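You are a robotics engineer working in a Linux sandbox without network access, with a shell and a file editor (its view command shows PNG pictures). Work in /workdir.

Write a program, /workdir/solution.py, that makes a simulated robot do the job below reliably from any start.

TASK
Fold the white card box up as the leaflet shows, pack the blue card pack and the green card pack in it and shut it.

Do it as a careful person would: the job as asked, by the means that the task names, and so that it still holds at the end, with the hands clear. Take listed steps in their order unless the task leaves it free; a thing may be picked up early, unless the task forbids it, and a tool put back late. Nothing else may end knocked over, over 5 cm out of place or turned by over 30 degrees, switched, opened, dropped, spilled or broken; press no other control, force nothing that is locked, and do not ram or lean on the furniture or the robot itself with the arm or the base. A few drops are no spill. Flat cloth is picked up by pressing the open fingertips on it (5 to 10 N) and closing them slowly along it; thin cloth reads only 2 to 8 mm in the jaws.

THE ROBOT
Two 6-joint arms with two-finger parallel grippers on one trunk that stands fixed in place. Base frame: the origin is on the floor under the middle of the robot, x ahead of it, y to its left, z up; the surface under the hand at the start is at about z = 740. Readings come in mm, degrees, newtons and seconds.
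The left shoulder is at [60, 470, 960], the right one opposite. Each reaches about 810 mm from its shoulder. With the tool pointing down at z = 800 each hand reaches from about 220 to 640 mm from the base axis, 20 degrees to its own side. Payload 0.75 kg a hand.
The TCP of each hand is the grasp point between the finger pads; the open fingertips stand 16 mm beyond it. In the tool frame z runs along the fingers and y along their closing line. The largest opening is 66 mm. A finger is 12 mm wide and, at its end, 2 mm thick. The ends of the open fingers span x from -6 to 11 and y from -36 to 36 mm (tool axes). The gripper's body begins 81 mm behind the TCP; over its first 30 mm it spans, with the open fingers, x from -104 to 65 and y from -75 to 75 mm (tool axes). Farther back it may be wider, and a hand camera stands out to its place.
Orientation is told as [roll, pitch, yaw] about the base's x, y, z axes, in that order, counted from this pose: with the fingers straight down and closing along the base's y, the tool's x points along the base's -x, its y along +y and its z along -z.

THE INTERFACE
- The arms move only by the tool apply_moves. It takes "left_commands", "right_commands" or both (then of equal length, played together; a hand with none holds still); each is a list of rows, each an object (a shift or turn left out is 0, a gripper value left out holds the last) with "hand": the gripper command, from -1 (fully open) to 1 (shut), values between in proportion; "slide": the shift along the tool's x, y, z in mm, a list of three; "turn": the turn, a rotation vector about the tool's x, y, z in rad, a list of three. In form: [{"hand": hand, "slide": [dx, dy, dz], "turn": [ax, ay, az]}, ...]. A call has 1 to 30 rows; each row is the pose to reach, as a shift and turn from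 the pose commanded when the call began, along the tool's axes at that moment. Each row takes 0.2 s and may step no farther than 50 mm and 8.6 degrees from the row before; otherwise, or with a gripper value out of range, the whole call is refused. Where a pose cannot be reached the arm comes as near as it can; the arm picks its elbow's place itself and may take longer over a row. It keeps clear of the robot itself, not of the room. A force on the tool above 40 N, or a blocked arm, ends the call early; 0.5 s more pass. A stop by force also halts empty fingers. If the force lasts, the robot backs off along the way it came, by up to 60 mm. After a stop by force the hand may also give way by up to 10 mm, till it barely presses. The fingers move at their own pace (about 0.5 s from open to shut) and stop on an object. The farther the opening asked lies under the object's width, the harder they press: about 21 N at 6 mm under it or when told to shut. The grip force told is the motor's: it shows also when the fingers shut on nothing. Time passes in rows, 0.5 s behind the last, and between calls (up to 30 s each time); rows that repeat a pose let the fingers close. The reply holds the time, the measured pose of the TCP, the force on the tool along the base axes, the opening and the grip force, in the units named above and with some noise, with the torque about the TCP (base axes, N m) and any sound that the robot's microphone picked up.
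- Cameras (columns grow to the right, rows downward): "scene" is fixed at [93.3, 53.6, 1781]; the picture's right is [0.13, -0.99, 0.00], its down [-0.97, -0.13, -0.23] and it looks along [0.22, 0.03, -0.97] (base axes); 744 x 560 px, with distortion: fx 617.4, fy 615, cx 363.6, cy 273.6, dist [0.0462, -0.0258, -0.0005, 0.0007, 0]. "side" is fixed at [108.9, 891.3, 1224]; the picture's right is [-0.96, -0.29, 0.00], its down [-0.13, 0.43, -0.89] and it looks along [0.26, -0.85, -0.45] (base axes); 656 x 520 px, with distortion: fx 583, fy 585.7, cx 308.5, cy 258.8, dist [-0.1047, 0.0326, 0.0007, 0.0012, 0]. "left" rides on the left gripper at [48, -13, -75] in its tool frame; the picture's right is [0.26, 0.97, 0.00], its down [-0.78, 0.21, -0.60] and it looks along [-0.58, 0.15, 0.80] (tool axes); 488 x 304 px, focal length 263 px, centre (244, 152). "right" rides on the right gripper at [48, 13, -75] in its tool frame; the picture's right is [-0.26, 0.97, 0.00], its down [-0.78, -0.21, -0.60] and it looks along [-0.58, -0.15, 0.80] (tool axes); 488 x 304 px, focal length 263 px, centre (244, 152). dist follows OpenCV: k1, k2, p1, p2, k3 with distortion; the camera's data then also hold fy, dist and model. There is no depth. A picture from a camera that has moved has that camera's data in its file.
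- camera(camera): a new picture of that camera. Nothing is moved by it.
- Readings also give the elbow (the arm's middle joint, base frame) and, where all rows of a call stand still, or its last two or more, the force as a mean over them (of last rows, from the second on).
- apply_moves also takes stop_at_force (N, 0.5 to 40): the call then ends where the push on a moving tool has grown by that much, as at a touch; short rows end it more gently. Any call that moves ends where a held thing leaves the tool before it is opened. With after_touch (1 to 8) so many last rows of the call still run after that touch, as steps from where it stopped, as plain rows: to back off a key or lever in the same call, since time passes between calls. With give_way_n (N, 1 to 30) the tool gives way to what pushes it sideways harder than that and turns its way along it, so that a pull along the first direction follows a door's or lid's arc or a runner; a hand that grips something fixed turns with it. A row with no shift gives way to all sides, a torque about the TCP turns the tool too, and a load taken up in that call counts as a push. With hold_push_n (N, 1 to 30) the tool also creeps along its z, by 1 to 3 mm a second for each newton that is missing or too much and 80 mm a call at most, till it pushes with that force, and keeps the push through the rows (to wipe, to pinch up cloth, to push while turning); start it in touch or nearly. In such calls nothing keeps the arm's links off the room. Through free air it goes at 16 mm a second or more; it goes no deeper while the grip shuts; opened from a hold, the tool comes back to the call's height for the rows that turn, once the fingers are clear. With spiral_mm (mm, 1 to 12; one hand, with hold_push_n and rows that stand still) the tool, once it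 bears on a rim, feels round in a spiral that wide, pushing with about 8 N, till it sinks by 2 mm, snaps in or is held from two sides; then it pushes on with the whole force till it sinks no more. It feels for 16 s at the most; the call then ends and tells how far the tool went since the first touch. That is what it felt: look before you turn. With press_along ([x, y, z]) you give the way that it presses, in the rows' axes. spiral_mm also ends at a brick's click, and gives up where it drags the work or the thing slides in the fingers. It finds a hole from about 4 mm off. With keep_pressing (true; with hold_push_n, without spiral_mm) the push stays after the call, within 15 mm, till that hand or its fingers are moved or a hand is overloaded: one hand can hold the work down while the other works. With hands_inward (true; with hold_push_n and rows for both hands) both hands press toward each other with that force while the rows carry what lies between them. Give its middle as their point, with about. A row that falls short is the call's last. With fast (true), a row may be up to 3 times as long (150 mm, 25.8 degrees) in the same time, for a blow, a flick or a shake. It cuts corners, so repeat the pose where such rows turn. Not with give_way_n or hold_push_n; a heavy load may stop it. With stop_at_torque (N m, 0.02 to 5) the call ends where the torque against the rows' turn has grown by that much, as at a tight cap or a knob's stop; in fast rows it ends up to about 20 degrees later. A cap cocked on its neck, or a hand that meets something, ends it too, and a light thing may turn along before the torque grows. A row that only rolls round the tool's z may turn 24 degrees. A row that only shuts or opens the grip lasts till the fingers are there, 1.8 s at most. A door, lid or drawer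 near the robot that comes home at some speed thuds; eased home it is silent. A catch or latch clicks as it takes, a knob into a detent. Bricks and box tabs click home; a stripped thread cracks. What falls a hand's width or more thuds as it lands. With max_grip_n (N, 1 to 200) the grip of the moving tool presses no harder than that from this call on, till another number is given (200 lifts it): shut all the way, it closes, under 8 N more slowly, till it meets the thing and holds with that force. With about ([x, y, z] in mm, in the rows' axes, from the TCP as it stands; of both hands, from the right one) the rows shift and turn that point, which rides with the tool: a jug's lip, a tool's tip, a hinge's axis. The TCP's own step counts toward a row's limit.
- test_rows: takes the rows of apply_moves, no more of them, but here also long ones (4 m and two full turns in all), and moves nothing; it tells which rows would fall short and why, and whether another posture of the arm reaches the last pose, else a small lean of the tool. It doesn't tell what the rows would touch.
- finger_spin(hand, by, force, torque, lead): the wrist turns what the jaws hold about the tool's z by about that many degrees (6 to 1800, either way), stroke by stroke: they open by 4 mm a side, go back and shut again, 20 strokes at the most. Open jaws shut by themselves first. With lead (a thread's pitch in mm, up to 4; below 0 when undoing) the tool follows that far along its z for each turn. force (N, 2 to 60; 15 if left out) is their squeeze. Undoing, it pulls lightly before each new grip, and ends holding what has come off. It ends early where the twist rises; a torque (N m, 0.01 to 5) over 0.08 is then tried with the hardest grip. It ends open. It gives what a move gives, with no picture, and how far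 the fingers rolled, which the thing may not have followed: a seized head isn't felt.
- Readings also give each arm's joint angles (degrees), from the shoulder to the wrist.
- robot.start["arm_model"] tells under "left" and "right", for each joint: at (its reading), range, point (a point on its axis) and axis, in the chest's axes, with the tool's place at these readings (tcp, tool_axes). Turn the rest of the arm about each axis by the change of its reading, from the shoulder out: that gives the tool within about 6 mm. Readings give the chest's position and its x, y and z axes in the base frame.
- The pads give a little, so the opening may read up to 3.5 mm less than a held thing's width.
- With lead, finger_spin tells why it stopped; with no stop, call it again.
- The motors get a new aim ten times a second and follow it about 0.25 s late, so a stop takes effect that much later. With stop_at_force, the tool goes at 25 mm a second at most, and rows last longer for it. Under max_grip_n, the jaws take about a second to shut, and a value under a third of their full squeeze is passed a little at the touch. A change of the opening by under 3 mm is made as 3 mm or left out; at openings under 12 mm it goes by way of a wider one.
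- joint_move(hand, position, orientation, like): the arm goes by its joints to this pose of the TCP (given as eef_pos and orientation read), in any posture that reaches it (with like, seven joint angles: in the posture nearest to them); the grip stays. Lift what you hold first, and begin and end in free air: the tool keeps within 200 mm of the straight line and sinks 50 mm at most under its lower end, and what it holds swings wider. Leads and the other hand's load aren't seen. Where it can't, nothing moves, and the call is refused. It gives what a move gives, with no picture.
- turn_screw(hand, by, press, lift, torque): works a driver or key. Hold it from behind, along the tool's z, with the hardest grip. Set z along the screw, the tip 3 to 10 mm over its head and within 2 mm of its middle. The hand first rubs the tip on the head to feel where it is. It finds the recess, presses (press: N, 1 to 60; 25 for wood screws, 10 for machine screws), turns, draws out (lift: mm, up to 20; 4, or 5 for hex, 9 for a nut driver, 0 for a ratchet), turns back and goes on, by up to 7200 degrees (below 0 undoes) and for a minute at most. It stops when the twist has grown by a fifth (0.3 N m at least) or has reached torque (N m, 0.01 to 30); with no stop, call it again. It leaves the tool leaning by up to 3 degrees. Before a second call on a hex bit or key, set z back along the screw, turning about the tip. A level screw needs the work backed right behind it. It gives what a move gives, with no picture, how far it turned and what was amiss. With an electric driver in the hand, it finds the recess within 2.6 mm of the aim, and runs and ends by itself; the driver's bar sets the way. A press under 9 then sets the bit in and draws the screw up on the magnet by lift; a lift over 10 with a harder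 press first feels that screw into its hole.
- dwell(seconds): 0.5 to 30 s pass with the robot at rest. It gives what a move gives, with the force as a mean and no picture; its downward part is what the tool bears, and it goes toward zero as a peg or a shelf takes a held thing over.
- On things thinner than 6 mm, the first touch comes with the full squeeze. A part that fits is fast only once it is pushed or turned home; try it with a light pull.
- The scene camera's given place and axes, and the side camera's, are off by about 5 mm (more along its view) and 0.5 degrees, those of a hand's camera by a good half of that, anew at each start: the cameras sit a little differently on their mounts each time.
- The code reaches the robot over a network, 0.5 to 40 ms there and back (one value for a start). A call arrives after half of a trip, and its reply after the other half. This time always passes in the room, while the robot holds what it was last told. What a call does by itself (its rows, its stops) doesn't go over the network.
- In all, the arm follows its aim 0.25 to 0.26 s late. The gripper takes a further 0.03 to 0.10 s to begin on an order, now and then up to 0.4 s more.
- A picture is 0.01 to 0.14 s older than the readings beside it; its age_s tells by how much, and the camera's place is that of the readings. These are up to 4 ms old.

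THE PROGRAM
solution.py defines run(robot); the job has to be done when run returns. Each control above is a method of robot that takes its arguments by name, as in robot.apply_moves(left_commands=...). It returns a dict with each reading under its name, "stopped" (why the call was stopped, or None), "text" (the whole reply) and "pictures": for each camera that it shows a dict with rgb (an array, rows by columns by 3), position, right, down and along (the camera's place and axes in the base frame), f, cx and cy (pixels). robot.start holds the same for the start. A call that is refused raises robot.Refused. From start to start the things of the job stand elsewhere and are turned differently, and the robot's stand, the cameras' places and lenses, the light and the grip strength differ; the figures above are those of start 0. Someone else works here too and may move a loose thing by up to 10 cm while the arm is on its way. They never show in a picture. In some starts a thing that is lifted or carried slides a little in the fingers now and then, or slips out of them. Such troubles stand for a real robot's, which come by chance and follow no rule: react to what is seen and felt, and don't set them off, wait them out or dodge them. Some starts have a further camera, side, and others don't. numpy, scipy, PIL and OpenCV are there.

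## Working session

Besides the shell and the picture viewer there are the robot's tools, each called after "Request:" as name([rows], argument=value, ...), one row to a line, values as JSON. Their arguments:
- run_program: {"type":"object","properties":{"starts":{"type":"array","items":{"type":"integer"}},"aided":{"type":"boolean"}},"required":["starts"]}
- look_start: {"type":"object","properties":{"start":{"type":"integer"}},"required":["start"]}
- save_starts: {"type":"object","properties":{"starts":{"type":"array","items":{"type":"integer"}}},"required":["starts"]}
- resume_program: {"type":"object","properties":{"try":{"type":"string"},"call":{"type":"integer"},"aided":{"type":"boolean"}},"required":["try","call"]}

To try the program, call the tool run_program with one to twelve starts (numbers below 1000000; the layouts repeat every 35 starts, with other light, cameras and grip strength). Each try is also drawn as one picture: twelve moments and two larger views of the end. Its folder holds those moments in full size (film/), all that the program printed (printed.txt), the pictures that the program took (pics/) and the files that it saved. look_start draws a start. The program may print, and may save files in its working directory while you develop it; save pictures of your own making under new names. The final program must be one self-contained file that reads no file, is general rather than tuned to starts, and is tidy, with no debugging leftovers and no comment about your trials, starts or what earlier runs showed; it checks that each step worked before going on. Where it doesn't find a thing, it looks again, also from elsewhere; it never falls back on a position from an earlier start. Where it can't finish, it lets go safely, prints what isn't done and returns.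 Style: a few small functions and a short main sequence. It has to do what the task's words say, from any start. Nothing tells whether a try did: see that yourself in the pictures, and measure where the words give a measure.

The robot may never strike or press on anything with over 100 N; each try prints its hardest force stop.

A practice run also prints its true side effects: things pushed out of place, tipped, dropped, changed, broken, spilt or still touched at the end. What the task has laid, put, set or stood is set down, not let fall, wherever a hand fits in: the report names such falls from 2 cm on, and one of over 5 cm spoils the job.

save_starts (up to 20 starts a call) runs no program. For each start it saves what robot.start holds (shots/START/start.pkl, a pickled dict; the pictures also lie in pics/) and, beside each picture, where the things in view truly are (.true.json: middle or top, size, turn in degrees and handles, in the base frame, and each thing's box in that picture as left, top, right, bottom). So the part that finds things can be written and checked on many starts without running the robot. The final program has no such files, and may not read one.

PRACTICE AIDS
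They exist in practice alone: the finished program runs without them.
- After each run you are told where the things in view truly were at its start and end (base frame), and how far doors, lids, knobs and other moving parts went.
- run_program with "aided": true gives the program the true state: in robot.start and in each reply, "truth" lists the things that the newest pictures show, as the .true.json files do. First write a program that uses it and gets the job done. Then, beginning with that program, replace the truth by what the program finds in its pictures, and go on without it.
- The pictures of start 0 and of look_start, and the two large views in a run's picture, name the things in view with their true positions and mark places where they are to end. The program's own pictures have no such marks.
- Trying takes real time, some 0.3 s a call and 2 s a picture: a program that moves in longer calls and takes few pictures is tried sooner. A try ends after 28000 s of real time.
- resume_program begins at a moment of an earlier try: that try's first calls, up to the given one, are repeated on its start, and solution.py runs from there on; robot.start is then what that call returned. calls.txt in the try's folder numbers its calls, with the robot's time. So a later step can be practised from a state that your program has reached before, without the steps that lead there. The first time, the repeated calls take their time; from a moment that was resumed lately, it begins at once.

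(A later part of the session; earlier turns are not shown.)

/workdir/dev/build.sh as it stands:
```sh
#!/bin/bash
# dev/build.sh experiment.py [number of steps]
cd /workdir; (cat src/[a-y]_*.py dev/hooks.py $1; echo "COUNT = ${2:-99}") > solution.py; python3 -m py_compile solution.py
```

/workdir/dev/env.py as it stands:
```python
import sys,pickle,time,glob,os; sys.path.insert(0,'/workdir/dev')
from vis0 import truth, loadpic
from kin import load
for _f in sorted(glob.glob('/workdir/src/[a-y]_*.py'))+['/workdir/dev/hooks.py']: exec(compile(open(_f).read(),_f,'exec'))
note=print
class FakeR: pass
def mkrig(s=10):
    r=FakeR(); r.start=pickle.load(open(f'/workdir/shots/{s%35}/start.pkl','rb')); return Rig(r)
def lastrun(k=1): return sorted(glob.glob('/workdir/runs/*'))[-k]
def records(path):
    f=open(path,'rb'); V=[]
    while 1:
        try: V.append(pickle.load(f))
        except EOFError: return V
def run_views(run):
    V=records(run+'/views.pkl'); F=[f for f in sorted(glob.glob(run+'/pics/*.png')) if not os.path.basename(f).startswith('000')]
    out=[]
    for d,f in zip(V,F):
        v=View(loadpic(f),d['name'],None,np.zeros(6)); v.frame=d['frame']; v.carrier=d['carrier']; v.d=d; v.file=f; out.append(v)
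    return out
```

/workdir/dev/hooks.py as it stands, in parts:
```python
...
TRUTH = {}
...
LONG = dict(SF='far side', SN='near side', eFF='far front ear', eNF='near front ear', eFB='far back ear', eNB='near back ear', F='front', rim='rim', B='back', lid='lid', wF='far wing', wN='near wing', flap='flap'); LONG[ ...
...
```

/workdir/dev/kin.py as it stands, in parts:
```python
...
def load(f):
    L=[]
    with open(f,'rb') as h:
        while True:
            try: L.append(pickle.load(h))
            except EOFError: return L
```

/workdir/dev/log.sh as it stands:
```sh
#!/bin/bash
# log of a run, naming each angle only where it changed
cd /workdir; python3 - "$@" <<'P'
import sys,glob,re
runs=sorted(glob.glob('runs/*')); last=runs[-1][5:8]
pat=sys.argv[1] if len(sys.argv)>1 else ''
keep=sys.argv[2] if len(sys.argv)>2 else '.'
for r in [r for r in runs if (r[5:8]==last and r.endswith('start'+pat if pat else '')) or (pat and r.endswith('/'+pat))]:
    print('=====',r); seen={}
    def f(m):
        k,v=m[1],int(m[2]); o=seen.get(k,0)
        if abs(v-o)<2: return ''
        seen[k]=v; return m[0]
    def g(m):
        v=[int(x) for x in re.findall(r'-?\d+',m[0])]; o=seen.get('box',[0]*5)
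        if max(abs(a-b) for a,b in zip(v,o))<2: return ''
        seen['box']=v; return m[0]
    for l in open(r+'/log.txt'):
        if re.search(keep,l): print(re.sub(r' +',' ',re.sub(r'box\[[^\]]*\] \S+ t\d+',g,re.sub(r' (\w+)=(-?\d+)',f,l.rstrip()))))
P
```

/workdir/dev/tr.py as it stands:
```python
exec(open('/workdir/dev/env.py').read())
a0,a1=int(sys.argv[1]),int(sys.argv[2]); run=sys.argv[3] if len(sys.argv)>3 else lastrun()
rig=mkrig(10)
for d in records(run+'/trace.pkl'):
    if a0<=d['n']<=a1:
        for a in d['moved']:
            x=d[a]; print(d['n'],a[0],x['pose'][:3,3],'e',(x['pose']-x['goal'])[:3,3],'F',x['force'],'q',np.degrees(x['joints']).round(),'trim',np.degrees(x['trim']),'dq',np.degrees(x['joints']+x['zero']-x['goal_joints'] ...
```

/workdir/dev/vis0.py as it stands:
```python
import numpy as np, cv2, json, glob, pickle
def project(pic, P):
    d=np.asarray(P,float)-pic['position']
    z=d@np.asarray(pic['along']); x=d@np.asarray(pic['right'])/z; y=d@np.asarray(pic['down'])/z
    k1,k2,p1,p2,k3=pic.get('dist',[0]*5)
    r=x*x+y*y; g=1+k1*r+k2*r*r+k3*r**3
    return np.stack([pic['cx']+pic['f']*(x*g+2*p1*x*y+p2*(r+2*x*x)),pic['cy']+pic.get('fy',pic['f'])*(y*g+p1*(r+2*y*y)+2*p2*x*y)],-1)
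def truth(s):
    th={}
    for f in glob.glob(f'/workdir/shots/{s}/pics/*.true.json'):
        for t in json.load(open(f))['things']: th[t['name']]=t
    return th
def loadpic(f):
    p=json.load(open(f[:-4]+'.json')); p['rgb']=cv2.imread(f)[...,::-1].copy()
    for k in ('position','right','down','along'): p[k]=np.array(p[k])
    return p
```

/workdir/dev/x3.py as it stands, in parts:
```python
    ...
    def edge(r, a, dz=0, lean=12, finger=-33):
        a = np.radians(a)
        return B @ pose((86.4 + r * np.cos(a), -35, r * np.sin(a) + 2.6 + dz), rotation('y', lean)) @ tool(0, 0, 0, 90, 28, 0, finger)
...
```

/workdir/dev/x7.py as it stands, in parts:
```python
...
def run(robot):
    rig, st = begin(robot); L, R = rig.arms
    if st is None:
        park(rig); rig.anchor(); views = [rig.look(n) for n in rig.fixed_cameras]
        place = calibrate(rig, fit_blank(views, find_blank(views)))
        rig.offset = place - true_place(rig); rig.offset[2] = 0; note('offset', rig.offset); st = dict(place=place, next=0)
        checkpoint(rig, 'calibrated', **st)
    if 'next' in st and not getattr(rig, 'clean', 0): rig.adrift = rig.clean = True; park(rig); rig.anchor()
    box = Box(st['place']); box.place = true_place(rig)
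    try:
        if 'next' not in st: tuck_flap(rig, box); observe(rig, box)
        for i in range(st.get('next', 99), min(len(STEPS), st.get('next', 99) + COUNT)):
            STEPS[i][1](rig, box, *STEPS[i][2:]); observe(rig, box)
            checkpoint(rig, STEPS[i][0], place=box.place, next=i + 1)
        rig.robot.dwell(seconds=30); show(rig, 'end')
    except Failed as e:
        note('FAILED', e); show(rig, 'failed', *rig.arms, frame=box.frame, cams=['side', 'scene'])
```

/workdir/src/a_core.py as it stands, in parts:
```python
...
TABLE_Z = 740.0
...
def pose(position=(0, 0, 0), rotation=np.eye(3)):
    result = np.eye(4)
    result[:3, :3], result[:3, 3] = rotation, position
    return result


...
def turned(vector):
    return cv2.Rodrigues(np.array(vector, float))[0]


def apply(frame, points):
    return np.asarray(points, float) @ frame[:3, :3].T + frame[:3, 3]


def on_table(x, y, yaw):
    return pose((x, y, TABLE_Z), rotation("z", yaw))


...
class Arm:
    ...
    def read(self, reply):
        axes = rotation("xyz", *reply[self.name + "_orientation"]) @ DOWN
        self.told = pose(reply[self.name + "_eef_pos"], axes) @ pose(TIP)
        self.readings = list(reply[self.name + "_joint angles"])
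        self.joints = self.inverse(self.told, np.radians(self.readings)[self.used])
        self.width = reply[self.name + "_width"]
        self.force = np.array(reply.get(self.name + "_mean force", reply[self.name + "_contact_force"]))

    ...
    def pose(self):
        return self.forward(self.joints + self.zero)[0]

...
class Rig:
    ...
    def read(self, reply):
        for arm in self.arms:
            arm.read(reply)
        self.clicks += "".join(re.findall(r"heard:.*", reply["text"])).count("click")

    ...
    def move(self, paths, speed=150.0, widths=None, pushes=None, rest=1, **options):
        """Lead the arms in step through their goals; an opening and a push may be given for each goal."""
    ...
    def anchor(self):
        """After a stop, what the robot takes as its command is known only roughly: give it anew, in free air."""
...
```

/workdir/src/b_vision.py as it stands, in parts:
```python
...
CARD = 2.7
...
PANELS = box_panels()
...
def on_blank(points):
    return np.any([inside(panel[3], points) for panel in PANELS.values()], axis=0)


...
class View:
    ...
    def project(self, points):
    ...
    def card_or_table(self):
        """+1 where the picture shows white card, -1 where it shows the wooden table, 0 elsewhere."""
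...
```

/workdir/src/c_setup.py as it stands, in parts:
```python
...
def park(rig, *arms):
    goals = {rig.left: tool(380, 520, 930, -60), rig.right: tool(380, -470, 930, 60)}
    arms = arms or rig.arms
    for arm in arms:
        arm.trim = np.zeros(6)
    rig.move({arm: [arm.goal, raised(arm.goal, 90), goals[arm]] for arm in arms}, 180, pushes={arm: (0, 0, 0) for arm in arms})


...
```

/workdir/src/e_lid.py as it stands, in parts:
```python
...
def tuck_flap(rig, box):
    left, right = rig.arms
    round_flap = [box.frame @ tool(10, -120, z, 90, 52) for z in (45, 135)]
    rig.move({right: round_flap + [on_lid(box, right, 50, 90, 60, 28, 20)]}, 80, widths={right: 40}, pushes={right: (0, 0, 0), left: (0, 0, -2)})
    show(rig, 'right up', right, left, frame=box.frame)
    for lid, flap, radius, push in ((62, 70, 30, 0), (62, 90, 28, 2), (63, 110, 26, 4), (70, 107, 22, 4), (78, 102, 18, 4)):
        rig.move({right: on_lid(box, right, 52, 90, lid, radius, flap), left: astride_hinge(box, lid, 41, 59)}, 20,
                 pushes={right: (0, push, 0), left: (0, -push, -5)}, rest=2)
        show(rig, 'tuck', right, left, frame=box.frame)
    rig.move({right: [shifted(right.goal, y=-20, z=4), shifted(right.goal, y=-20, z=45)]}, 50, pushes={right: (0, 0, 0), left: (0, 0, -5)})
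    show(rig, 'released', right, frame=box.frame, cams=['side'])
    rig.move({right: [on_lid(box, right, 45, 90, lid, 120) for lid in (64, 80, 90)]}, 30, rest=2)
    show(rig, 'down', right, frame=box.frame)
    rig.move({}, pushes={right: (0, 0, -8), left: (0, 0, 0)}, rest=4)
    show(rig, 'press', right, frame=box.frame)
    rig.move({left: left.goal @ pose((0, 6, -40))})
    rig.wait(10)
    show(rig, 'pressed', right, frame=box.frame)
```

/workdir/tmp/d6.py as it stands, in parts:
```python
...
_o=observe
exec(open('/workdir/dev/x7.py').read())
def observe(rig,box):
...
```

View /workdir/runs/048_start0/film.png

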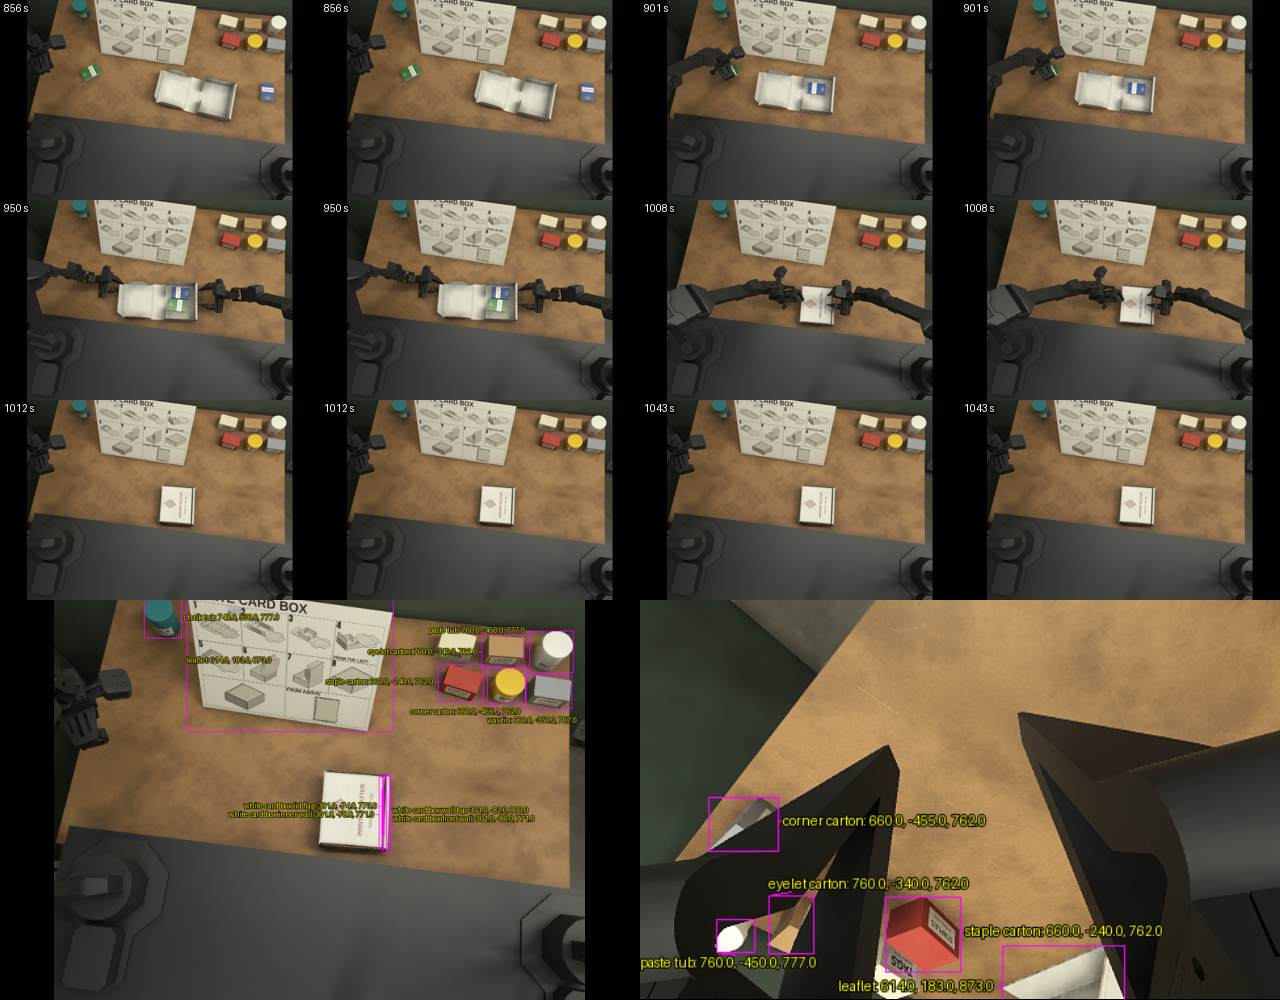

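```bash
cd /workdir && python3 - <<'P'
p='src/e_lid.py'; s=open(p).read()
s=s.replace("""    rig.move({}, pushes={right: (0, 0, -8), left: (0, 0, 0)}, rest=4)
""","""    rig.move({}, pushes={right: (0, 0, -2), left: (0, 0, 0)}, rest=4)
""").replace("for lid in (64, 80, 90)]","for lid in (64, 80, 91)]")
open(p,'w').write(s)
p='dev/x7.py'; s=open(p).read()
s=s.replace("park(rig); rig.anchor(); views","park(rig); rig.anchor(); rig.clean = True; views")
open(p,'w').write(s)
P
dev/build.sh dev/x7.py
```

```text
(no output)
```

Request:
run_program(starts=[10,5], aided=true)

```text
start 10: the program ran to its end; ended at 1054 s after 424 calls; force stops 0; side effects: none; picture: runs/049_start10/film.png
truly, at the start (base frame, mm): white card box middle [325.0, 65.0, 741.0], turned -7.0 degrees; blue card pack middle [506.0, -212.0, 748.0], turned 19.0 degrees; white card box inside top [325.0, 67.0, 743.0], turned -7.0 degrees; green card pack middle [441.0, 472.0, 748.0], turned 21.0 degrees; white card box right lid wing middle [454.0, 256.0, 741.0], turned to 0.0 degrees (shut 90.0, open 0.0); white card box lid flap middle [362.0, 358.0, 741.0], turned to 0.0 degrees (shut 90.0, open 0.0); white card box lid middle [350.0, 265.0, 741.0], turned to -0.0 degrees (shut 90.0, open 0.0); white card box right back ear middle [452.0, 151.0, 741.0], turned to 0.0 degrees (shut 90.0, open 0.0); white card box front wall middle [312.0, -37.0, 741.0], turned to -0.0 degrees (shut 90.0, open 0.0); white card box wall top middle [308.0, -69.0, 741.0], turned to -0.0 degrees (shut 90.0, open 0.0); white card box inner wall middle [305.0, -101.0, 741.0], turned to -0.0 degrees (shut 90.0, open 0.0); white card box left front ear middle [198.0, -20.0, 741.0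], turned to -0.0 degrees (shut 90.0, open 0.0); white card box back wall middle [338.0, 168.0, 741.0], turned to -0.0 degrees (shut 90.0, open 0.0); white card box left lid wing middle [248.0, 281.0, 741.0], turned to 0.0 degrees (shut 90.0, open 0.0); white card box left side middle [211.0, 80.0, 741.0], turned to -0.0 degrees (shut 90.0, open 0.0); white card box right front ear middle [427.0, -48.0, 741.0], turned to -0.0 degrees (shut 90.0, open 0.0)
truly, at the end (base frame, mm): white card box middle [356.0, -16.0, 741.0], turned 2.0 degrees; white card box inside top [356.0, -14.0, 743.0], turned 2.0 degrees; corner carton middle [710.0, -405.0, 762.0], turned -94.0 degrees; white card box wall top middle [358.0, -87.0, 799.0], turned to 93.9 degrees (shut 90.0, open 0.0); wax tin middle [710.0, -300.0, 767.0], turned -79.0 degrees; white card box front wall middle [358.0, -90.0, 771.0], turned to 89.5 degrees (shut 90.0, open 0.0); white card box inner wall middle [358.0, -83.0, 770.0], turned to 85.4 degrees (shut 90.0, open 0.0); white card box left front ear middle [301.0, -88.0, 771.0], turned to 89.6 degrees (shut 90.0, open 0.0); white card box lid flap middle [358.0, -78.0, 771.0], turned to 86.3 degrees (shut 90.0, open 0.0)
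truly, parts that move: white card box right lid wing turns from 90 (shut) to 0 (open) degrees: 0 at the start, 0 to 150.9 on the way, 89.7 at the end; white card box lid flap turns from 90 (shut) to 0 (open) degrees: 0 at the start, 0 to 118.8 on the way, 86.3 at the end; white card box lid turns from 90 (shut) to 0 (open) degrees: -0 at the start, -2.2 to 93.4 on the way, 93.4 at the end; white card box right back ear turns from 90 (shut) to 0 (open) degrees: 0 at the start, -5.2 to 172 on the way, 92.7 at the end; white card box front wall turns from 90 (shut) to 0 (open) degrees: -0 at the start, -0 to 90.8 on the way, 89.5 at the end; white card box wall top turns from 90 (shut) to 0 (open) degrees: -0 at the start, -0.2 to 97 on the way, 93.9 at the end; white card box inner wall turns from 90 (shut) to 0 (open) degrees: -0 at the start, -0 to 108.9 on the way, 85.4 at the end; white card box left front ear turns from 90 (shut) to 0 (open) degrees: -0 at the start, -5 to 172 on the way, 89.6 at the end

start 5: the program crashed; ended at 880 s after 350 calls; force stops 0; side effects: none; picture: runs/049_start5/film.png
truly, at the start (base frame, mm): white card box middle [358.0, 17.0, 741.0], turned -22.0 degrees; blue card pack middle [317.0, -328.0, 748.0], turned -8.0 degrees; white card box inside top [358.0, 19.0, 743.0], turned -22.0 degrees; green card pack middle [297.0, 454.0, 748.0], turned 164.0 degrees; white card box left lid wing middle [339.0, 246.0, 741.0], turned to 0.0 degrees (shut 90.0, open 0.0); white card box lid middle [434.0, 204.0, 741.0], turned to -0.0 degrees (shut 90.0, open 0.0); white card box back wall middle [397.0, 113.0, 741.0], turned to -0.0 degrees (shut 90.0, open 0.0); white card box left back ear middle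 [288.0, 153.0, 741.0], turned to 0.0 degrees (shut 90.0, open 0.0); white card box wall top middle [306.0, -108.0, 741.0], turned to -0.0 degrees (shut 90.0, open 0.0); white card box front wall middle [319.0, -79.0, 741.0], turned to -0.0 degrees (shut 90.0, open 0.0); white card box inner wall middle [294.0, -138.0, 741.0], turned to -0.0 degrees (shut 90.0, open 0.0); white card box right front ear middle [427.0, -119.0, 741.0], turned to -0.0 degrees (shut 90.0, open 0.0); white card box lid flap middle [469.0, 290.0, 741.0], turned to 0.0 degrees (shut 90.0, open 0.0); white card box right lid wing middle [531.0, 167.0, 741.0], turned to 0.0 degrees (shut 90.0, open 0.0); white card box left front ear middle [213.0, -32.0, 741.0], turned to -0.0 degrees (shut 90.0, open 0.0); white card box right side middle [465.0, -27.0, 741.0], turned to -0.0 degrees (shut 90.0, open 0.0)
truly, at the end (base frame, mm): white card box middle [371.0, -12.0, 741.0], turned 0.0 degrees; blue card pack middle [401.0, -4.0, 751.0], turned 90.0 degrees; white card box inside top [371.0, -10.0, 743.0], turned 0.0 degrees; green card pack middle [237.0, 488.0, 748.0], turned 164.0 degrees; white card box left side middle [285.0, -12.0, 771.0], turned to 90.3 degrees (shut 90.0, open 0.0); white card box left back ear middle [315.0, 57.0, 770.0], turned to 93.9 degrees (shut 90.0, open 0.0); white card box inner wall middle [371.0, -79.0, 770.0], turned to 84.8 degrees (shut 90.0, open 0.0); white card box left front ear middle [314.0, -83.0, 770.0], turned to 89.6 degrees (shut 90.0, open 0.0); white card box wall top middle [371.0, -83.0, 799.0], turned to 94.5 degrees (shut 90.0, open 0.0); white card box front wall middle [371.0, -86.0, 771.0], turned to 89.5 degrees (shut 90.0,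 open 0.0); white card box back wall middle [372.0, 91.0, 745.0], turned to 7.7 degrees (shut 90.0, open 0.0); white card box right back ear middle [429.0, 58.0, 771.0], turned to 91.9 degrees (shut 90.0, open 0.0); white card box right side middle [458.0, -12.0, 771.0], turned to 89.7 degrees (shut 90.0, open 0.0); white card box lid middle [372.0, 188.0, 758.0], turned to -0.5 degrees (shut 90.0, open 0.0); white card box left lid wing middle [290.0, 189.0, 780.0], turned to 89.6 degrees (shut 90.0, open 0.0); white card box right lid wing middle [453.0, 189.0, 780.0], turned to 91.7 degrees (shut 90.0, open 0.0)
truly, parts that move: white card box left lid wing turns from 90 (shut) to 0 (open) degrees: 0 at the start, 0 to 150.5 on the way, 89.6 at the end; white card box lid turns from 90 (shut) to 0 (open) degrees: -0 at the start, -2.2 to 13.7 on the way, -0.5 at the end; white card box back wall turns from 90 (shut) to 0 (open) degrees: -0 at the start, -1.1 to 85.2 on the way, 7.7 at the end; white card box left back ear turns from 90 (shut) to 0 (open) degrees: 0 at the start, -5.2 to 172 on the way, 93.9 at the end; white card box wall top turns from 90 (shut) to 0 (open) degrees: -0 at the start, -0.1 to 97.2 on the way, 94.5 at the end; white card box front wall turns from 90 (shut) to 0 (open) degrees: -0 at the start, -0 to 90.6 on the way, 89.5 at the end; white card box inner wall turns from 90 (shut) to 0 (open) degrees: -0 at the start, -0 to 109.8 on the way, 84.8 at the end; white card box right front ear turns from 90 (shut) to 0 (open) degrees: -0 at the start, -9.5 to 167.8 on the way, 89.6 at the end
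Traceback (most recent call last):
  File "solution.py", line 1077, in run
    STEPS[i][1](rig, box, *STEPS[i][2:]); observe(rig, box)
    ~~~~~~~~~~~^^^^^^^^^^^^^^^^^^^^^^^^^
  File "solution.py", line 1060, in pack_both
    finally: observe(rig, box)
             ~~~~~~~^^^^^^^^^^
  File "solution.py", line 1048, in true_observe
    park(rig); rig.anchor(); show(rig, 'observe', cams=['scene', 'side'])
    ~~~~^^^^^
  File "solution.py", line 538, in park
    rig.move({arm: [arm.goal, raised(arm.goal, 90), goals[arm]] for arm in arms}, 180, pushes={arm: (0, 0, 0) for arm in arms})
    ~~~~~~~~^^^^^^^^^^^^^^^^^^^^^^^^^^^^^^^^^^^^^^^^^^^^^^^^^^^^^^^^^^^^^^^^^^^^^^^^^^^^^^^^^^^^^^^^^^^^^^^^^^^^^^^^^^^^^^^^^^^
  File "solution.py", line 192, in move
    self.send({arm: rows[first:first + 30] for arm, rows in steps.items()}, options)
    ~~~~~~~~~^^^^^^^^^^^^^^^^^^^^^^^^^^^^^^^^^^^^^^^^^^^^^^^^^^^^^^^^^^^^^^^^^^^^^^^
  File "solution.py", line 1013, in send
    ok = _send(rig, *a)
  File "solution.py", line 195, in send
    reply = self.robot.apply_moves(
  File "solution.py", line 993, in call
    r = getattr(s.r, name)(**kw); s.n += 1; s.take(r)
Refused: row 2 steps farther than a row can; nothing moved
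```

```bash
cd /workdir; dev/log.sh "" 'observe|CHECK|FAIL|fail|!!|calib|offset|end'
```

```text
===== runs/049_start10
calibrated [329. 66.5 -7.1] 0.8901098901098901 [ 0.2 0.2 -0.2 -0.8 -0.8 2.4] [-0.5 0.3 -0.6 1.7 -0.4 -3. ]
offset [4. 1.5 0. ]
CHECKPOINT calibrated call 34 t 74.2
50 observe | box[325 65 741] -7 t0
CHECKPOINT aside call 51 t 96.4
57 observe | box[321 -3 742] -2 t0
63 observe | box[317 -9 742] -2 t0
85 observe | box[316 -14 742] -3 t0
CHECKPOINT far call 86 t 188.4
92 observe | box[338 -12 742] 21 t0
98 observe | box[350 -12 742] 24 t0
119 observe | box[357 -17 742] 27 t0
CHECKPOINT near call 120 t 280.2
126 observe | box[362 -17 742] 6 t0
132 observe | box[357 -13 742] 3 t0
138 observe | 
141 observe | 
CHECKPOINT home call 142 t 324.8
161 observe | 
CHECKPOINT back ears call 162 t 379.8
181 observe | box[359 -13 742] 2 t0 eFF=88 eNF=89
CHECKPOINT front ears call 182 t 435.0
203 observe | box[359 -15 742] 1 t0 F=51 rim=23
CHECKPOINT front call 204 t 485.7
 !! call 220 ['heard: click, click']
228 observe | eFF=90 F=90 rim=94 in=85
CHECKPOINT roll call 229 t 564.3
248 observe | 
CHECKPOINT square call 249 t 616.7
267 observe | 
CHECKPOINT back call 268 t 673.3
275 observe | box[ 334 -189 741] 0 t0 SF=90 SN=90 eFB=93 eNB=94
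298 observe | box[ 336 -187 741] 0 t0 B=3
CHECKPOINT far wing call 299 t 752.5
306 observe | box[ 355 -191 741] -7 t0
329 observe | box[ 353 -190 741] -7 t0
CHECKPOINT near wing call 330 t 827.8
348 observe | box[ 351 -191 741] -7 t0 B=8
CHECKPOINT flap call 349 t 873.5
356 observe | box[354 -13 741] 0 t0 wF=90 wN=90 flap=69
370 observe | box[356 -13 741] 0 t0
384 observe | box[354 -13 741] 1 t0
387 observe | 
CHECKPOINT pack call 388 t 938.7
CHECKPOINT lid over call 407 t 985.3
422 observe | box[356 -16 741] 2 t0 flap=86
CHECKPOINT shut call 423 t 1023.2
424 end | 
===== runs/049_start5
calibrated [349.5 18.1 -22. ] 0.8736263736263736 [ 0.6 0.5 -0.3 -2. 2.4 3.1] [ 1. -0. 0.2 -1.6 1.3 -1.5]
offset [-8.5 1.1 0. ]
CHECKPOINT calibrated call 34 t 76.4
47 observe | box[358 17 741] -22 t0
CHECKPOINT aside call 48 t 95.8
54 observe | box[329 -11 742] -2 t0
75 observe | box[330 -16 742] -3 t0
CHECKPOINT far call 76 t 173.2
82 observe | box[358 -11 742] 23 t0
103 observe | box[363 -15 742] 26 t0
CHECKPOINT near call 104 t 251.9
110 observe | box[369 -13 742] 3 t0
116 observe | box[367 -11 742] 1 t0
119 observe | 
CHECKPOINT home call 120 t 282.9
139 observe | 
CHECKPOINT back ears call 140 t 337.6
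159 observe | box[369 -12 742] 0 t0
CHECKPOINT front ears call 160 t 392.4
181 observe | F=51 rim=22
CHECKPOINT front call 182 t 443.0
 !! call 198 ['heard: click, click']
206 observe | box[369 -16 742] -2 t0 eFF=90 F=90 rim=94 in=85
CHECKPOINT roll call 207 t 521.8
226 observe | 
CHECKPOINT square call 227 t 574.0
245 observe | box[370 -18 741] -1 t0
CHECKPOINT back call 246 t 630.3
253 observe | box[ 345 -190 741] 0 t0 SF=90 SN=90 eNF=90 eFB=92 eNB=94
275 observe | box[ 347 -190 741] 1 t0
CHECKPOINT far wing call 276 t 708.6
283 observe | box[ 366 -192 741] -7 t0
305 observe | 
CHECKPOINT near wing call 306 t 783.2
324 observe | box[ 363 -194 741] -7 t0
CHECKPOINT flap call 325 t 828.8
332 observe | box[368 -12 741] 0 t0 wF=92 wN=90 flap=69
344 observe | box[371 -12 741] 0 t0
```

```bash
cd /workdir && tail -8 runs/049_start5/log.txt | cut -c1-250; python3 dev/tr.py 345 352 runs/049_start5; ls runs/049_start5/pics | tail -5; python3 - <<'P'
exec(open('dev/env.py').read())
V=run_views('runs/049_start10')
sel=[85,119,161,181,203,228,267,298,356,387,422]
tiles=[]
for n in sel:
    for v in V:
        if v.d['n'] in (n-1,n):
            c=v.d['truth'].get('box') or TRUTH['box']; TRUTH['box']=c
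            ctr=apply(on_table(*c['centre'][:2],c['yaw']),(0,60,20)); p=v.project(ctr)
            im=cv2.imread(v.file); k=0.9 if v.name=='scene' else 1.1
            M=np.array([[k,0,160-k*p[0]],[0,k,110-k*p[1]]]); tiles.append(cv2.warpAffine(im,M,(320,220),flags=cv2.INTER_CUBIC))
tiles+= [tiles[0]*0]*(-len(tiles)%4)
cv2.imwrite('tmp/m.png',np.vstack([np.hstack(tiles[i:i+4]) for i in range(0,len(tiles),4)]))
P
```

```text
341 put | box[371 -12 741] 0 t0 SF=90 SN=90 eNF=90 eFB=92 eNB=94 F=90 rim=94 in=85 B=8 wF=92 wN=90
[('blue card pack', [401.0, -4.0, 751.0], 90.0, 0), ('green card pack', [297.0, 454.0, 748.0], 164.0, 0)]
344 observe | box[371 -12 741] 0 t0 F=90 rim=94 in=85 wF=92 wN=90 flap=69
347 at pack L[288.4 454.3   4.7] e[-0.1 -0.7  0.7] F[1 0 1] w66 | box[371 -12 741] 0 t0 eFB=92 eNB=94 rim=94 B=8 wF=92 wN=90 flap=69
348 gripped L[287.4 455.2   3.9] e[-1.1  0.1 -0.1] F[0 0 1] w0 | box[371 -12 741] 0 t0 eFB=92 eNB=94 rim=94 B=8 wF=92 wN=90 flap=69
4.4
349 over spot L[330.5  -3.2  21.4] e[ 0.  -0.3  0.7] F[ 0 -1  1] w0 | box[371 -12 741] 0 t0 SF=90 SN=90 eNF=90 eFB=92 eNB=94 F=90 rim=94 in=85 B=8 wF=92 wN=90
the pack slipped out of the fingers
346 l [288.5 454.9 768.5] e [-0.  -0.1  0.5] F [1.2 0.6 1.6] q [  3.   6. 146.   2.  25. -15.] trim [0. 0. 0. 0. 0. 0.] dq [ 0.1 -0.  -0.1 -0.2  0.3  0.6] 759
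347 l [288.4 454.3 744.7] e [-0.1 -0.7  0.7] F [0.7 0.  1.5] q [  3.  12. 146.   2.  19. -15.] trim [0. 0. 0. 0. 0. 0.] dq [ 0.1 -0.1 -0.1  0.3  0.4 -0.3] 764
348 l [287.4 455.2 743.9] e [-1.1  0.1 -0.1] F [0.3 0.1 1. ] q [  4.  12. 147.   1.  19. -15.] trim [0. 0. 0. 0. 0. 0.] dq [ 0.1 -0.1  0.3 -0.5 -0.2  0.7] 765
349 l [330.5  -3.2 761.4] e [ 0.  -0.3  0.7] F [ 0.  -1.4  1.4] q [ 60.  52.  62.   2.  64. -33.] trim [0. 0. 0. 0. 0. 0.] dq [ 0.  -0.  -0.1 -0.1  0.1 -0.2] 284
384_scene.png
385_side.json
385_side.png
386_scene.json
386_scene.png
```

View /workdir/tmp/m.png

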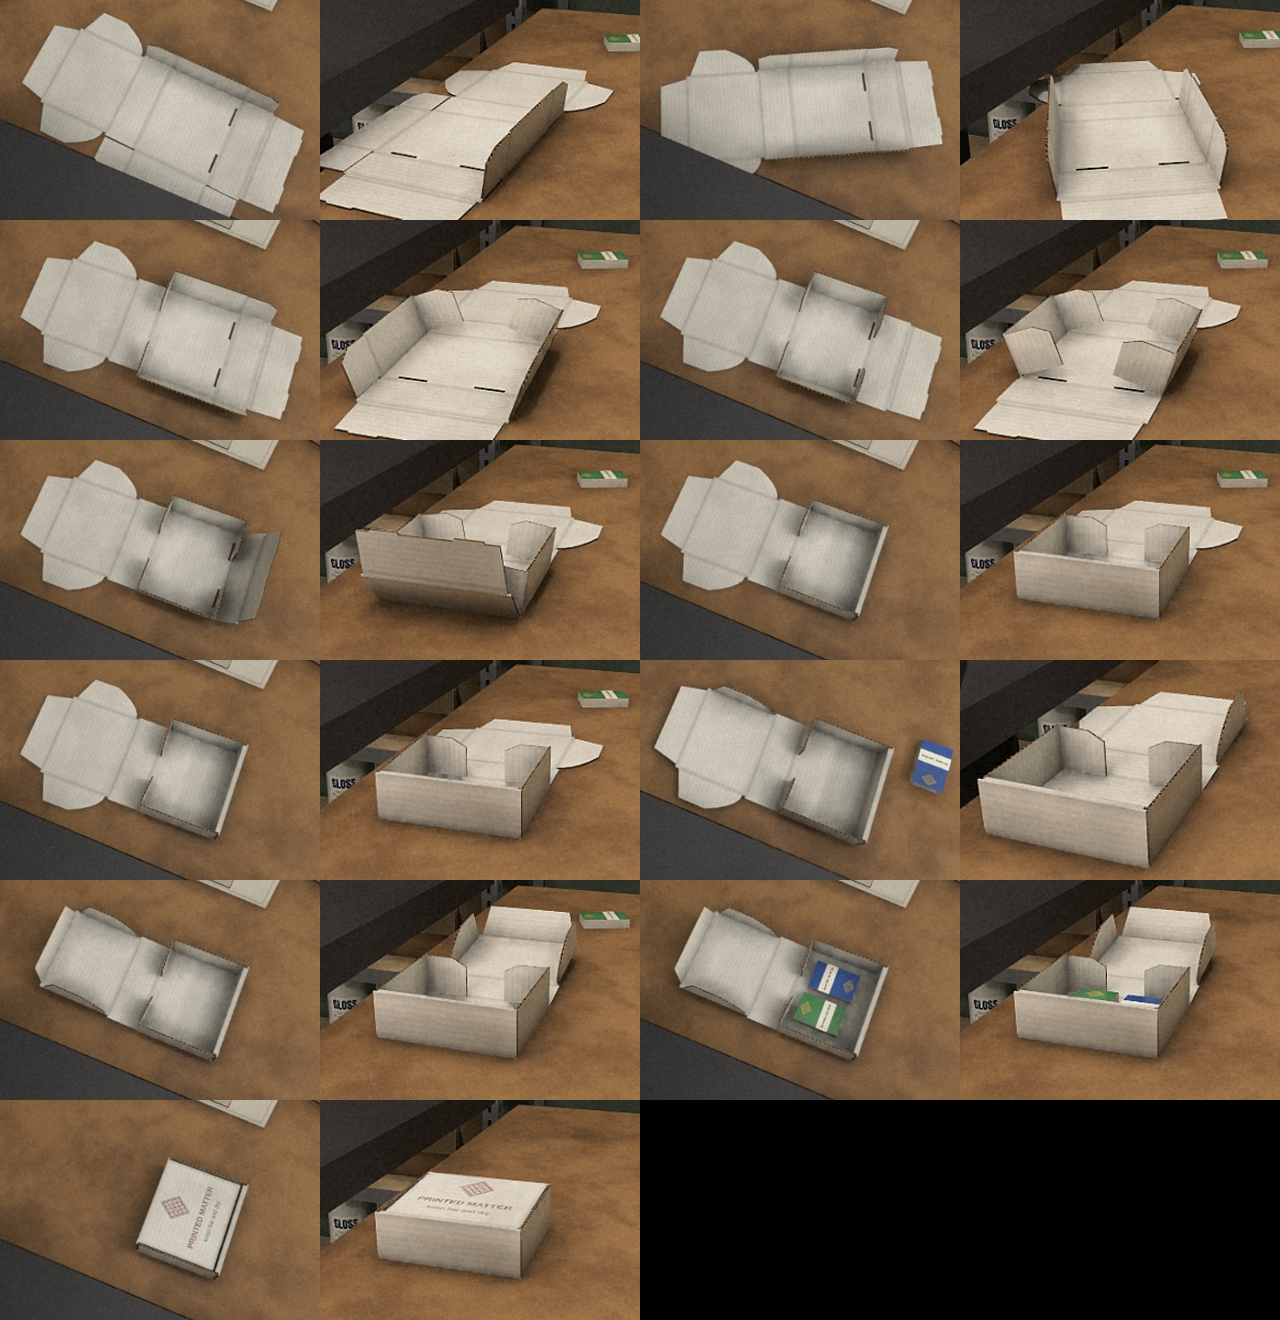

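```bash
cd /workdir && cat > src/b_zbox.py <<'P'


# ---------------------------------------------------------------- following the box

def cut_lines(name):
    """A panel's cut edges, or the floor's slots, as pairs of end points."""
    if name == "floor":
        return np.array([[(side * 31, -67), (side * 64, -67)] for side in (1, -1)])
    corners = np.array(PANELS[name][3])
    lines = np.stack([corners, np.roll(corners, -1, axis=0)], 1)
    outward = (lines[:, 1] - lines[:, 0])[:, ::-1] * (1, -1)
    return lines[~on_blank(lines.mean(1) + outward / 200)]


SHAPES = {name: np.insert(np.r_[panel[3], cut_lines(name).reshape(-1, 2)], 2, CARD / 2, axis=1)
          for name, panel in PANELS.items()}


class Box:
    """Where the box stands (x, y, yaw) and how far each panel is folded, in degrees."""

    def __init__(self, place):
        self.state = dict(zip(("x", "y", "yaw"), place)) | dict.fromkeys(PANELS, 0.0)

    @property
    def place(self):
        return np.array([self.state[key] for key in ("x", "y", "yaw")])

    @property
    def frame(self):
        return on_table(*self.place)


def panel_shapes(state):
    """For each panel its corners, followed by the ends of its cut lines, in the base frame."""
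    frames = {None: on_table(state["x"], state["y"], state["yaw"])}
    for name, (parent, point, axis, _) in PANELS.items():
        point, turn = np.array([*point, CARD / 2]), turned(np.multiply((*axis, 0), np.radians(state[name])))
        frames[name] = frames[parent] @ pose(point - turn @ point, turn)
    return {name: apply(frames[name], shape) for name, shape in SHAPES.items()}


class Evidence:
    """What one picture says for white card and for its dark cut edges."""

    def __init__(self, view):
        self.view, self.card = view, view.card_or_table()
        blue = view.rgb[..., 2] + 10
        line = cv2.morphologyEx(blue, cv2.MORPH_BLACKHAT, np.ones((5, 5))) / cv2.dilate(blue, np.ones((5, 5)))
        line = cv2.GaussianBlur(np.minimum(line, LMAX), (0, 0), LBLUR)
        self.edge = cv2.dilate(self.card, np.ones((DIL, DIL))) + LGAIN * (line - LZERO)

    def drawing(self, shapes):
        """The box as this camera would see it, 1 for card and 2 for cut edges, and the window that it fills."""
        pixels = self.view.project(np.concatenate(list(shapes.values())))
        low = np.clip(pixels.min(0) - 12, 0, np.array(self.card.shape[::-1]) - 1).astype(int)
        window = np.s_[low[1]:max(int(pixels[:, 1].max()) + 12, 1), low[0]:max(int(pixels[:, 0].max()) + 12, 1)]
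        pixels = dict(zip(shapes, np.split(np.int32(16 * (pixels - low)), np.cumsum([*map(len, shapes.values())]))))
        middles = {name: shape[:len(PANELS[name][3])].mean(0) for name, shape in shapes.items()}
        image = np.zeros(self.card[window].shape, np.uint8)
        for name in sorted(shapes, key=lambda name: (
                middles[name][2] > TABLE_Z + 22, -np.linalg.norm(middles[name] - self.view.frame[:3, 3]))):
            corners = len(PANELS[name][3])
            cv2.fillPoly(image, [pixels[name][:corners]], 1, shift=4)
            cv2.polylines(image, list(pixels[name][corners:].reshape(-1, 2, 2)), False, 2, shift=4)
        return image, window

    def score(self, shapes):
        image, window = self.drawing(shapes)
        return self.card[window][image == 1].sum() + self.edge[window][image == 2].sum()


def agreement(evidence, state):
    shapes = panel_shapes(state)
    return sum(picture.score(shapes) for picture in evidence)


def relocated(picture, state):
    """The state, slid to where its outline matches the picture best."""
    image, window = picture.drawing(panel_shapes(state))
    shape = np.float32(image > 0)
    region = np.pad(picture.card, 110)[window[0].start:, window[1].start:][:len(image) + 220, :image.shape[1] + 220]
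    shift = cv2.minMaxLoc(cv2.matchTemplate(region, 2 * shape - cv2.dilate(shape, np.ones((15, 15))), cv2.TM_CCORR))[3]
    pixels = picture.view.project(np.eye(3, k=-1) + (state["x"], state["y"], TABLE_Z))
    x, y = np.linalg.solve((pixels[1:] - pixels[0]).T, np.subtract(shift, 110))
    return state | {"x": state["x"] + x, "y": state["y"] + y}


def fit_box(views, before, expected):
    """The state that explains the views best, where the box was last seen as before and should now be as expected."""
    evidence = [Evidence(view) for view in views]
    hoped = before | expected

    def merit(state):
        return agreement(evidence, state) - sum(PRI * np.log1p(((state[name] - hoped[name]) / 6) ** 2) for name in PANELS)

    guesses = []
    for state in [hoped] + [{key: (before[key] + hoped[key]) / 2 for key in before}] * (len(expected) > 2):
        state = max((relocated(evidence[0], state | {"yaw": state["yaw"] + turn}) for turn in range(-30, 31, 3)), key=merit)
        for name in [name for name in expected if name in PANELS] * 2:
            state = max([state] + [state | {name: angle} for angle in range(0, 125, 4)], key=merit)
        guesses.append(state)
    state = max(guesses, key=merit)
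    best = merit(state)
    steps = {"x": 1, "y": 1, "yaw": 0.4} | {name: 2 for name in PANELS if hoped[name] or state[name]}
    for size in (2, 2, 1, 1, 0.5, 0.25):
        for key, step in [*steps.items(), *((key, -step) for key, step in steps.items())]:
            while (score := merit(trial := state | {key: state[key] + size * step})) > best:
                state, best = trial, score
    return state, best


LMAX, LBLUR, DIL, LGAIN, LZERO, PRI = 0.3, 0.7, 3, 12, 0.08, 4
P
cat > dev/boxdata.py <<'P'
# builds a list of observations with truth
exec(open('/workdir/dev/env.py').read())
import re
def dataset(runs):
    out=[]
    for run in runs:
        run='/workdir/runs/'+run; V=run_views(run); T=records(run+'/trace.pkl')
        cp=pickle.load(open(sorted(glob.glob(run+'/cp_*'))[0],'rb')); off=cp['more']['offset']
        ev=sorted([(d['n'],d['truth']) for d in T]+[(v.d['n'],v.d['truth']) for v in V],key=lambda e:e[0])
        for a,b in zip(V,V[1:]):
            if (a.name,b.name)==('scene','side') and a.d['n']>35:
                n=b.d['n']; t={}
                for m,tr in sorted(ev,key=lambda e:-abs(e[0]-n+0.4)):
                    if -4<=m-n<=3: t.update(tr)
                past={}
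                for m,tr in ev:
                    if m<=n: past.update(tr)
                past.update(t)
                if 'box' not in t: continue
                yaw=t['box']['yaw']
                ax=[np.degrees(np.arctan(t[k]['axis'][1]/t[k]['axis'][0])) for k in ('B','F','lid','rim') if k in t and 'axis' in t[k]]
                if ax: yaw=(yaw+ax[0])/2
                st=dict(x=t['box']['centre'][0]+off[0],y=t['box']['centre'][1]+off[1],yaw=yaw,floor=0)|{LONG[k]:(past[k]['now'] if k in past else 0) for k in LONG}
                out.append(dict(run=run[14:],n=n,views=[a,b],state=st,sure=[LONG[k] for k in LONG if k in t]))
    return out
def overlay(v,state,k=1.5,size=(480,300)):
    sh=panel_shapes(state); p=v.project(apply(on_table(state['x'],state['y'],state['yaw']),(0,60,20)))
    M=np.array([[k,0,size[0]/2-k*p[0]],[0,k,size[1]/2-k*p[1]]]); im=cv2.warpAffine(cv2.imread(v.file),M,size,flags=cv2.INTER_CUBIC)
    for n,s in sh.items(): cv2.polylines(im,[np.int32(16*(v.project(s[:len(PANELS[n][3])])*k+M[:,2]))],True,(255,0,255),1,cv2.LINE_AA,4)
    return im
SHORT={v:k for k,v in LONG.items()}
P
cat > tmp/t.py <<'P'
exec(open('/workdir/dev/boxdata.py').read())
D=dataset(['049_start10'])
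prev=None
for d in D:
    st=d['state']; before=prev or st
    exp={k:v+np.random.uniform(-8,8) for k,v in st.items() if abs(v-before[k])>10}
    t0=time.time(); s,b=fit_box(d['views'],before,exp); prev=s
    print(d['n'],'%.1fs'%(time.time()-t0),np.array([s[k]-st[k] for k in ('x','y','yaw')]),int(b),' '.join('%s=%.0f/%.0f%s'%(SHORT[k],s[k],st[k],'' if k in d['sure'] else '?') for k in SHORT if abs(s[k]-st[k])>3))
P
python3 tmp/t.py
```

```text
50 0.4s [0.6 0.6 0. ] 60911 
57 0.4s [ 0.1 -0.1 -0.4] 66567 
63 0.4s [0.3 0.5 0. ] 66675 
85 0.6s [-0.2  0.2 -0. ] 57931 
92 0.4s [ 0.2  0.8 -0.3] 61422 
98 0.4s [ 0.  -0.2  0.1] 62336 
119 0.5s [ 1.3  0.3 -0.4] 54461 
126 0.4s [-2.2 -0.1 -0.1] 57266 
132 0.4s [-0.5 -0.   0.1] 56710 
138 0.4s [-0.3 -0.5  0.3] 56640 
141 0.4s [-0.3 -0.5  0.3] 56606 
161 0.5s [ 0.1 -0.9  0.3] 57763 
181 0.5s [-0.9  0.1 -0.1] 55812 eNF=94/89
203 1.2s [ 0.7  1.2 -0.2] 41278 eFF=93/88 eNF=93/89 F=54/51 rim=18/23
228 1.2s [-1.6  1.6  0. ] 39082 eNF=94/90 F=86/90 in=92/85
248 0.4s [-1.6  1.6  0. ] 39049 eFF=94/90? in=92/85
267 0.4s [-1.   3.  -0.6] 39189 eFF=98/90? eNF=78/90 F=86/90 in=92/85
275 0.8s [-0.2  3.2  0.1] 49378 eFF=98/90? eNF=86/90 eFB=96/93 F=86/90 in=96/85
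298 0.6s [-1.3  4.   0.2] 46966 eNF=82/90 eFB=96/93 F=86/90 wF=85/90 in=96/85
306 0.5s [-1.   2.9  0.3] 48429 eFF=94/90? eNF=82/90 F=86/90 rim=101/94 wF=84/90
329 0.5s [-0.1  3.4 -0.3] 47470 eFF=95/90? eNF=82/90 eFB=96/93 F=86/90 rim=103/94 B=-0/4 wF=84/90 wN=78/91
348 0.6s [-0.1  1.6 -0.2] 47561 eFF=98/90? eNF=80/90 rim=101/94 B=-0/8 wF=80/90 wN=80/90 flap=74/69
356 1.0s [-1.1  0.7 -0.5] 36491 eFF=102/90? eNF=80/90 rim=101/94 B=-0/8 wF=82/90 wN=80/90
370 0.6s [-0.8 -0.2 -0.5] 35117 eFF=136/90? eNF=81/90 rim=101/94 B=-0/7 wF=82/90 wN=78/90
384 0.6s [-2.7  1.1 -0.9] 34620 eFF=144/90? eNF=80/90 rim=102/94 B=-0/7 wF=82/90 wN=79/90
387 1.0s [-2.4  1.1 -0.9] 34695 eFF=144/90? eNF=84/90 rim=101/94 B=-0/7 wF=82/90 wN=80/90
422 1.2s [-1.8  5.2 -1.1] 21675 eFF=140/90? F=84/90 rim=97/94 B=92/89 wF=84/90 wN=100/90 flap=58/86
```

```bash
cd /workdir && cat > tmp/t2.py <<'P'
exec(open('/workdir/dev/boxdata.py').read())
D={d['n']:d for d in dataset(['049_start10'])}
d=D[329]; rows=[]
for v in d['views']:
    k=2 if v.name=='scene' else 1.6
    a=overlay(v,d['state'],k,(600,360)); e=Evidence(v)
    f=v.file; cv2.imwrite('tmp/m2.png',np.uint8(np.clip(np.dstack([e.card*90+100,e.card*90+100,e.edge*60+60]),0,255))); v.file='tmp/m2.png'
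    rows.append(np.hstack([a,overlay(v,d['state'],k,(600,360))]))
cv2.imwrite('tmp/m.png',np.vstack(rows))
P
python3 tmp/t2.py
```

```text
(no output)
```

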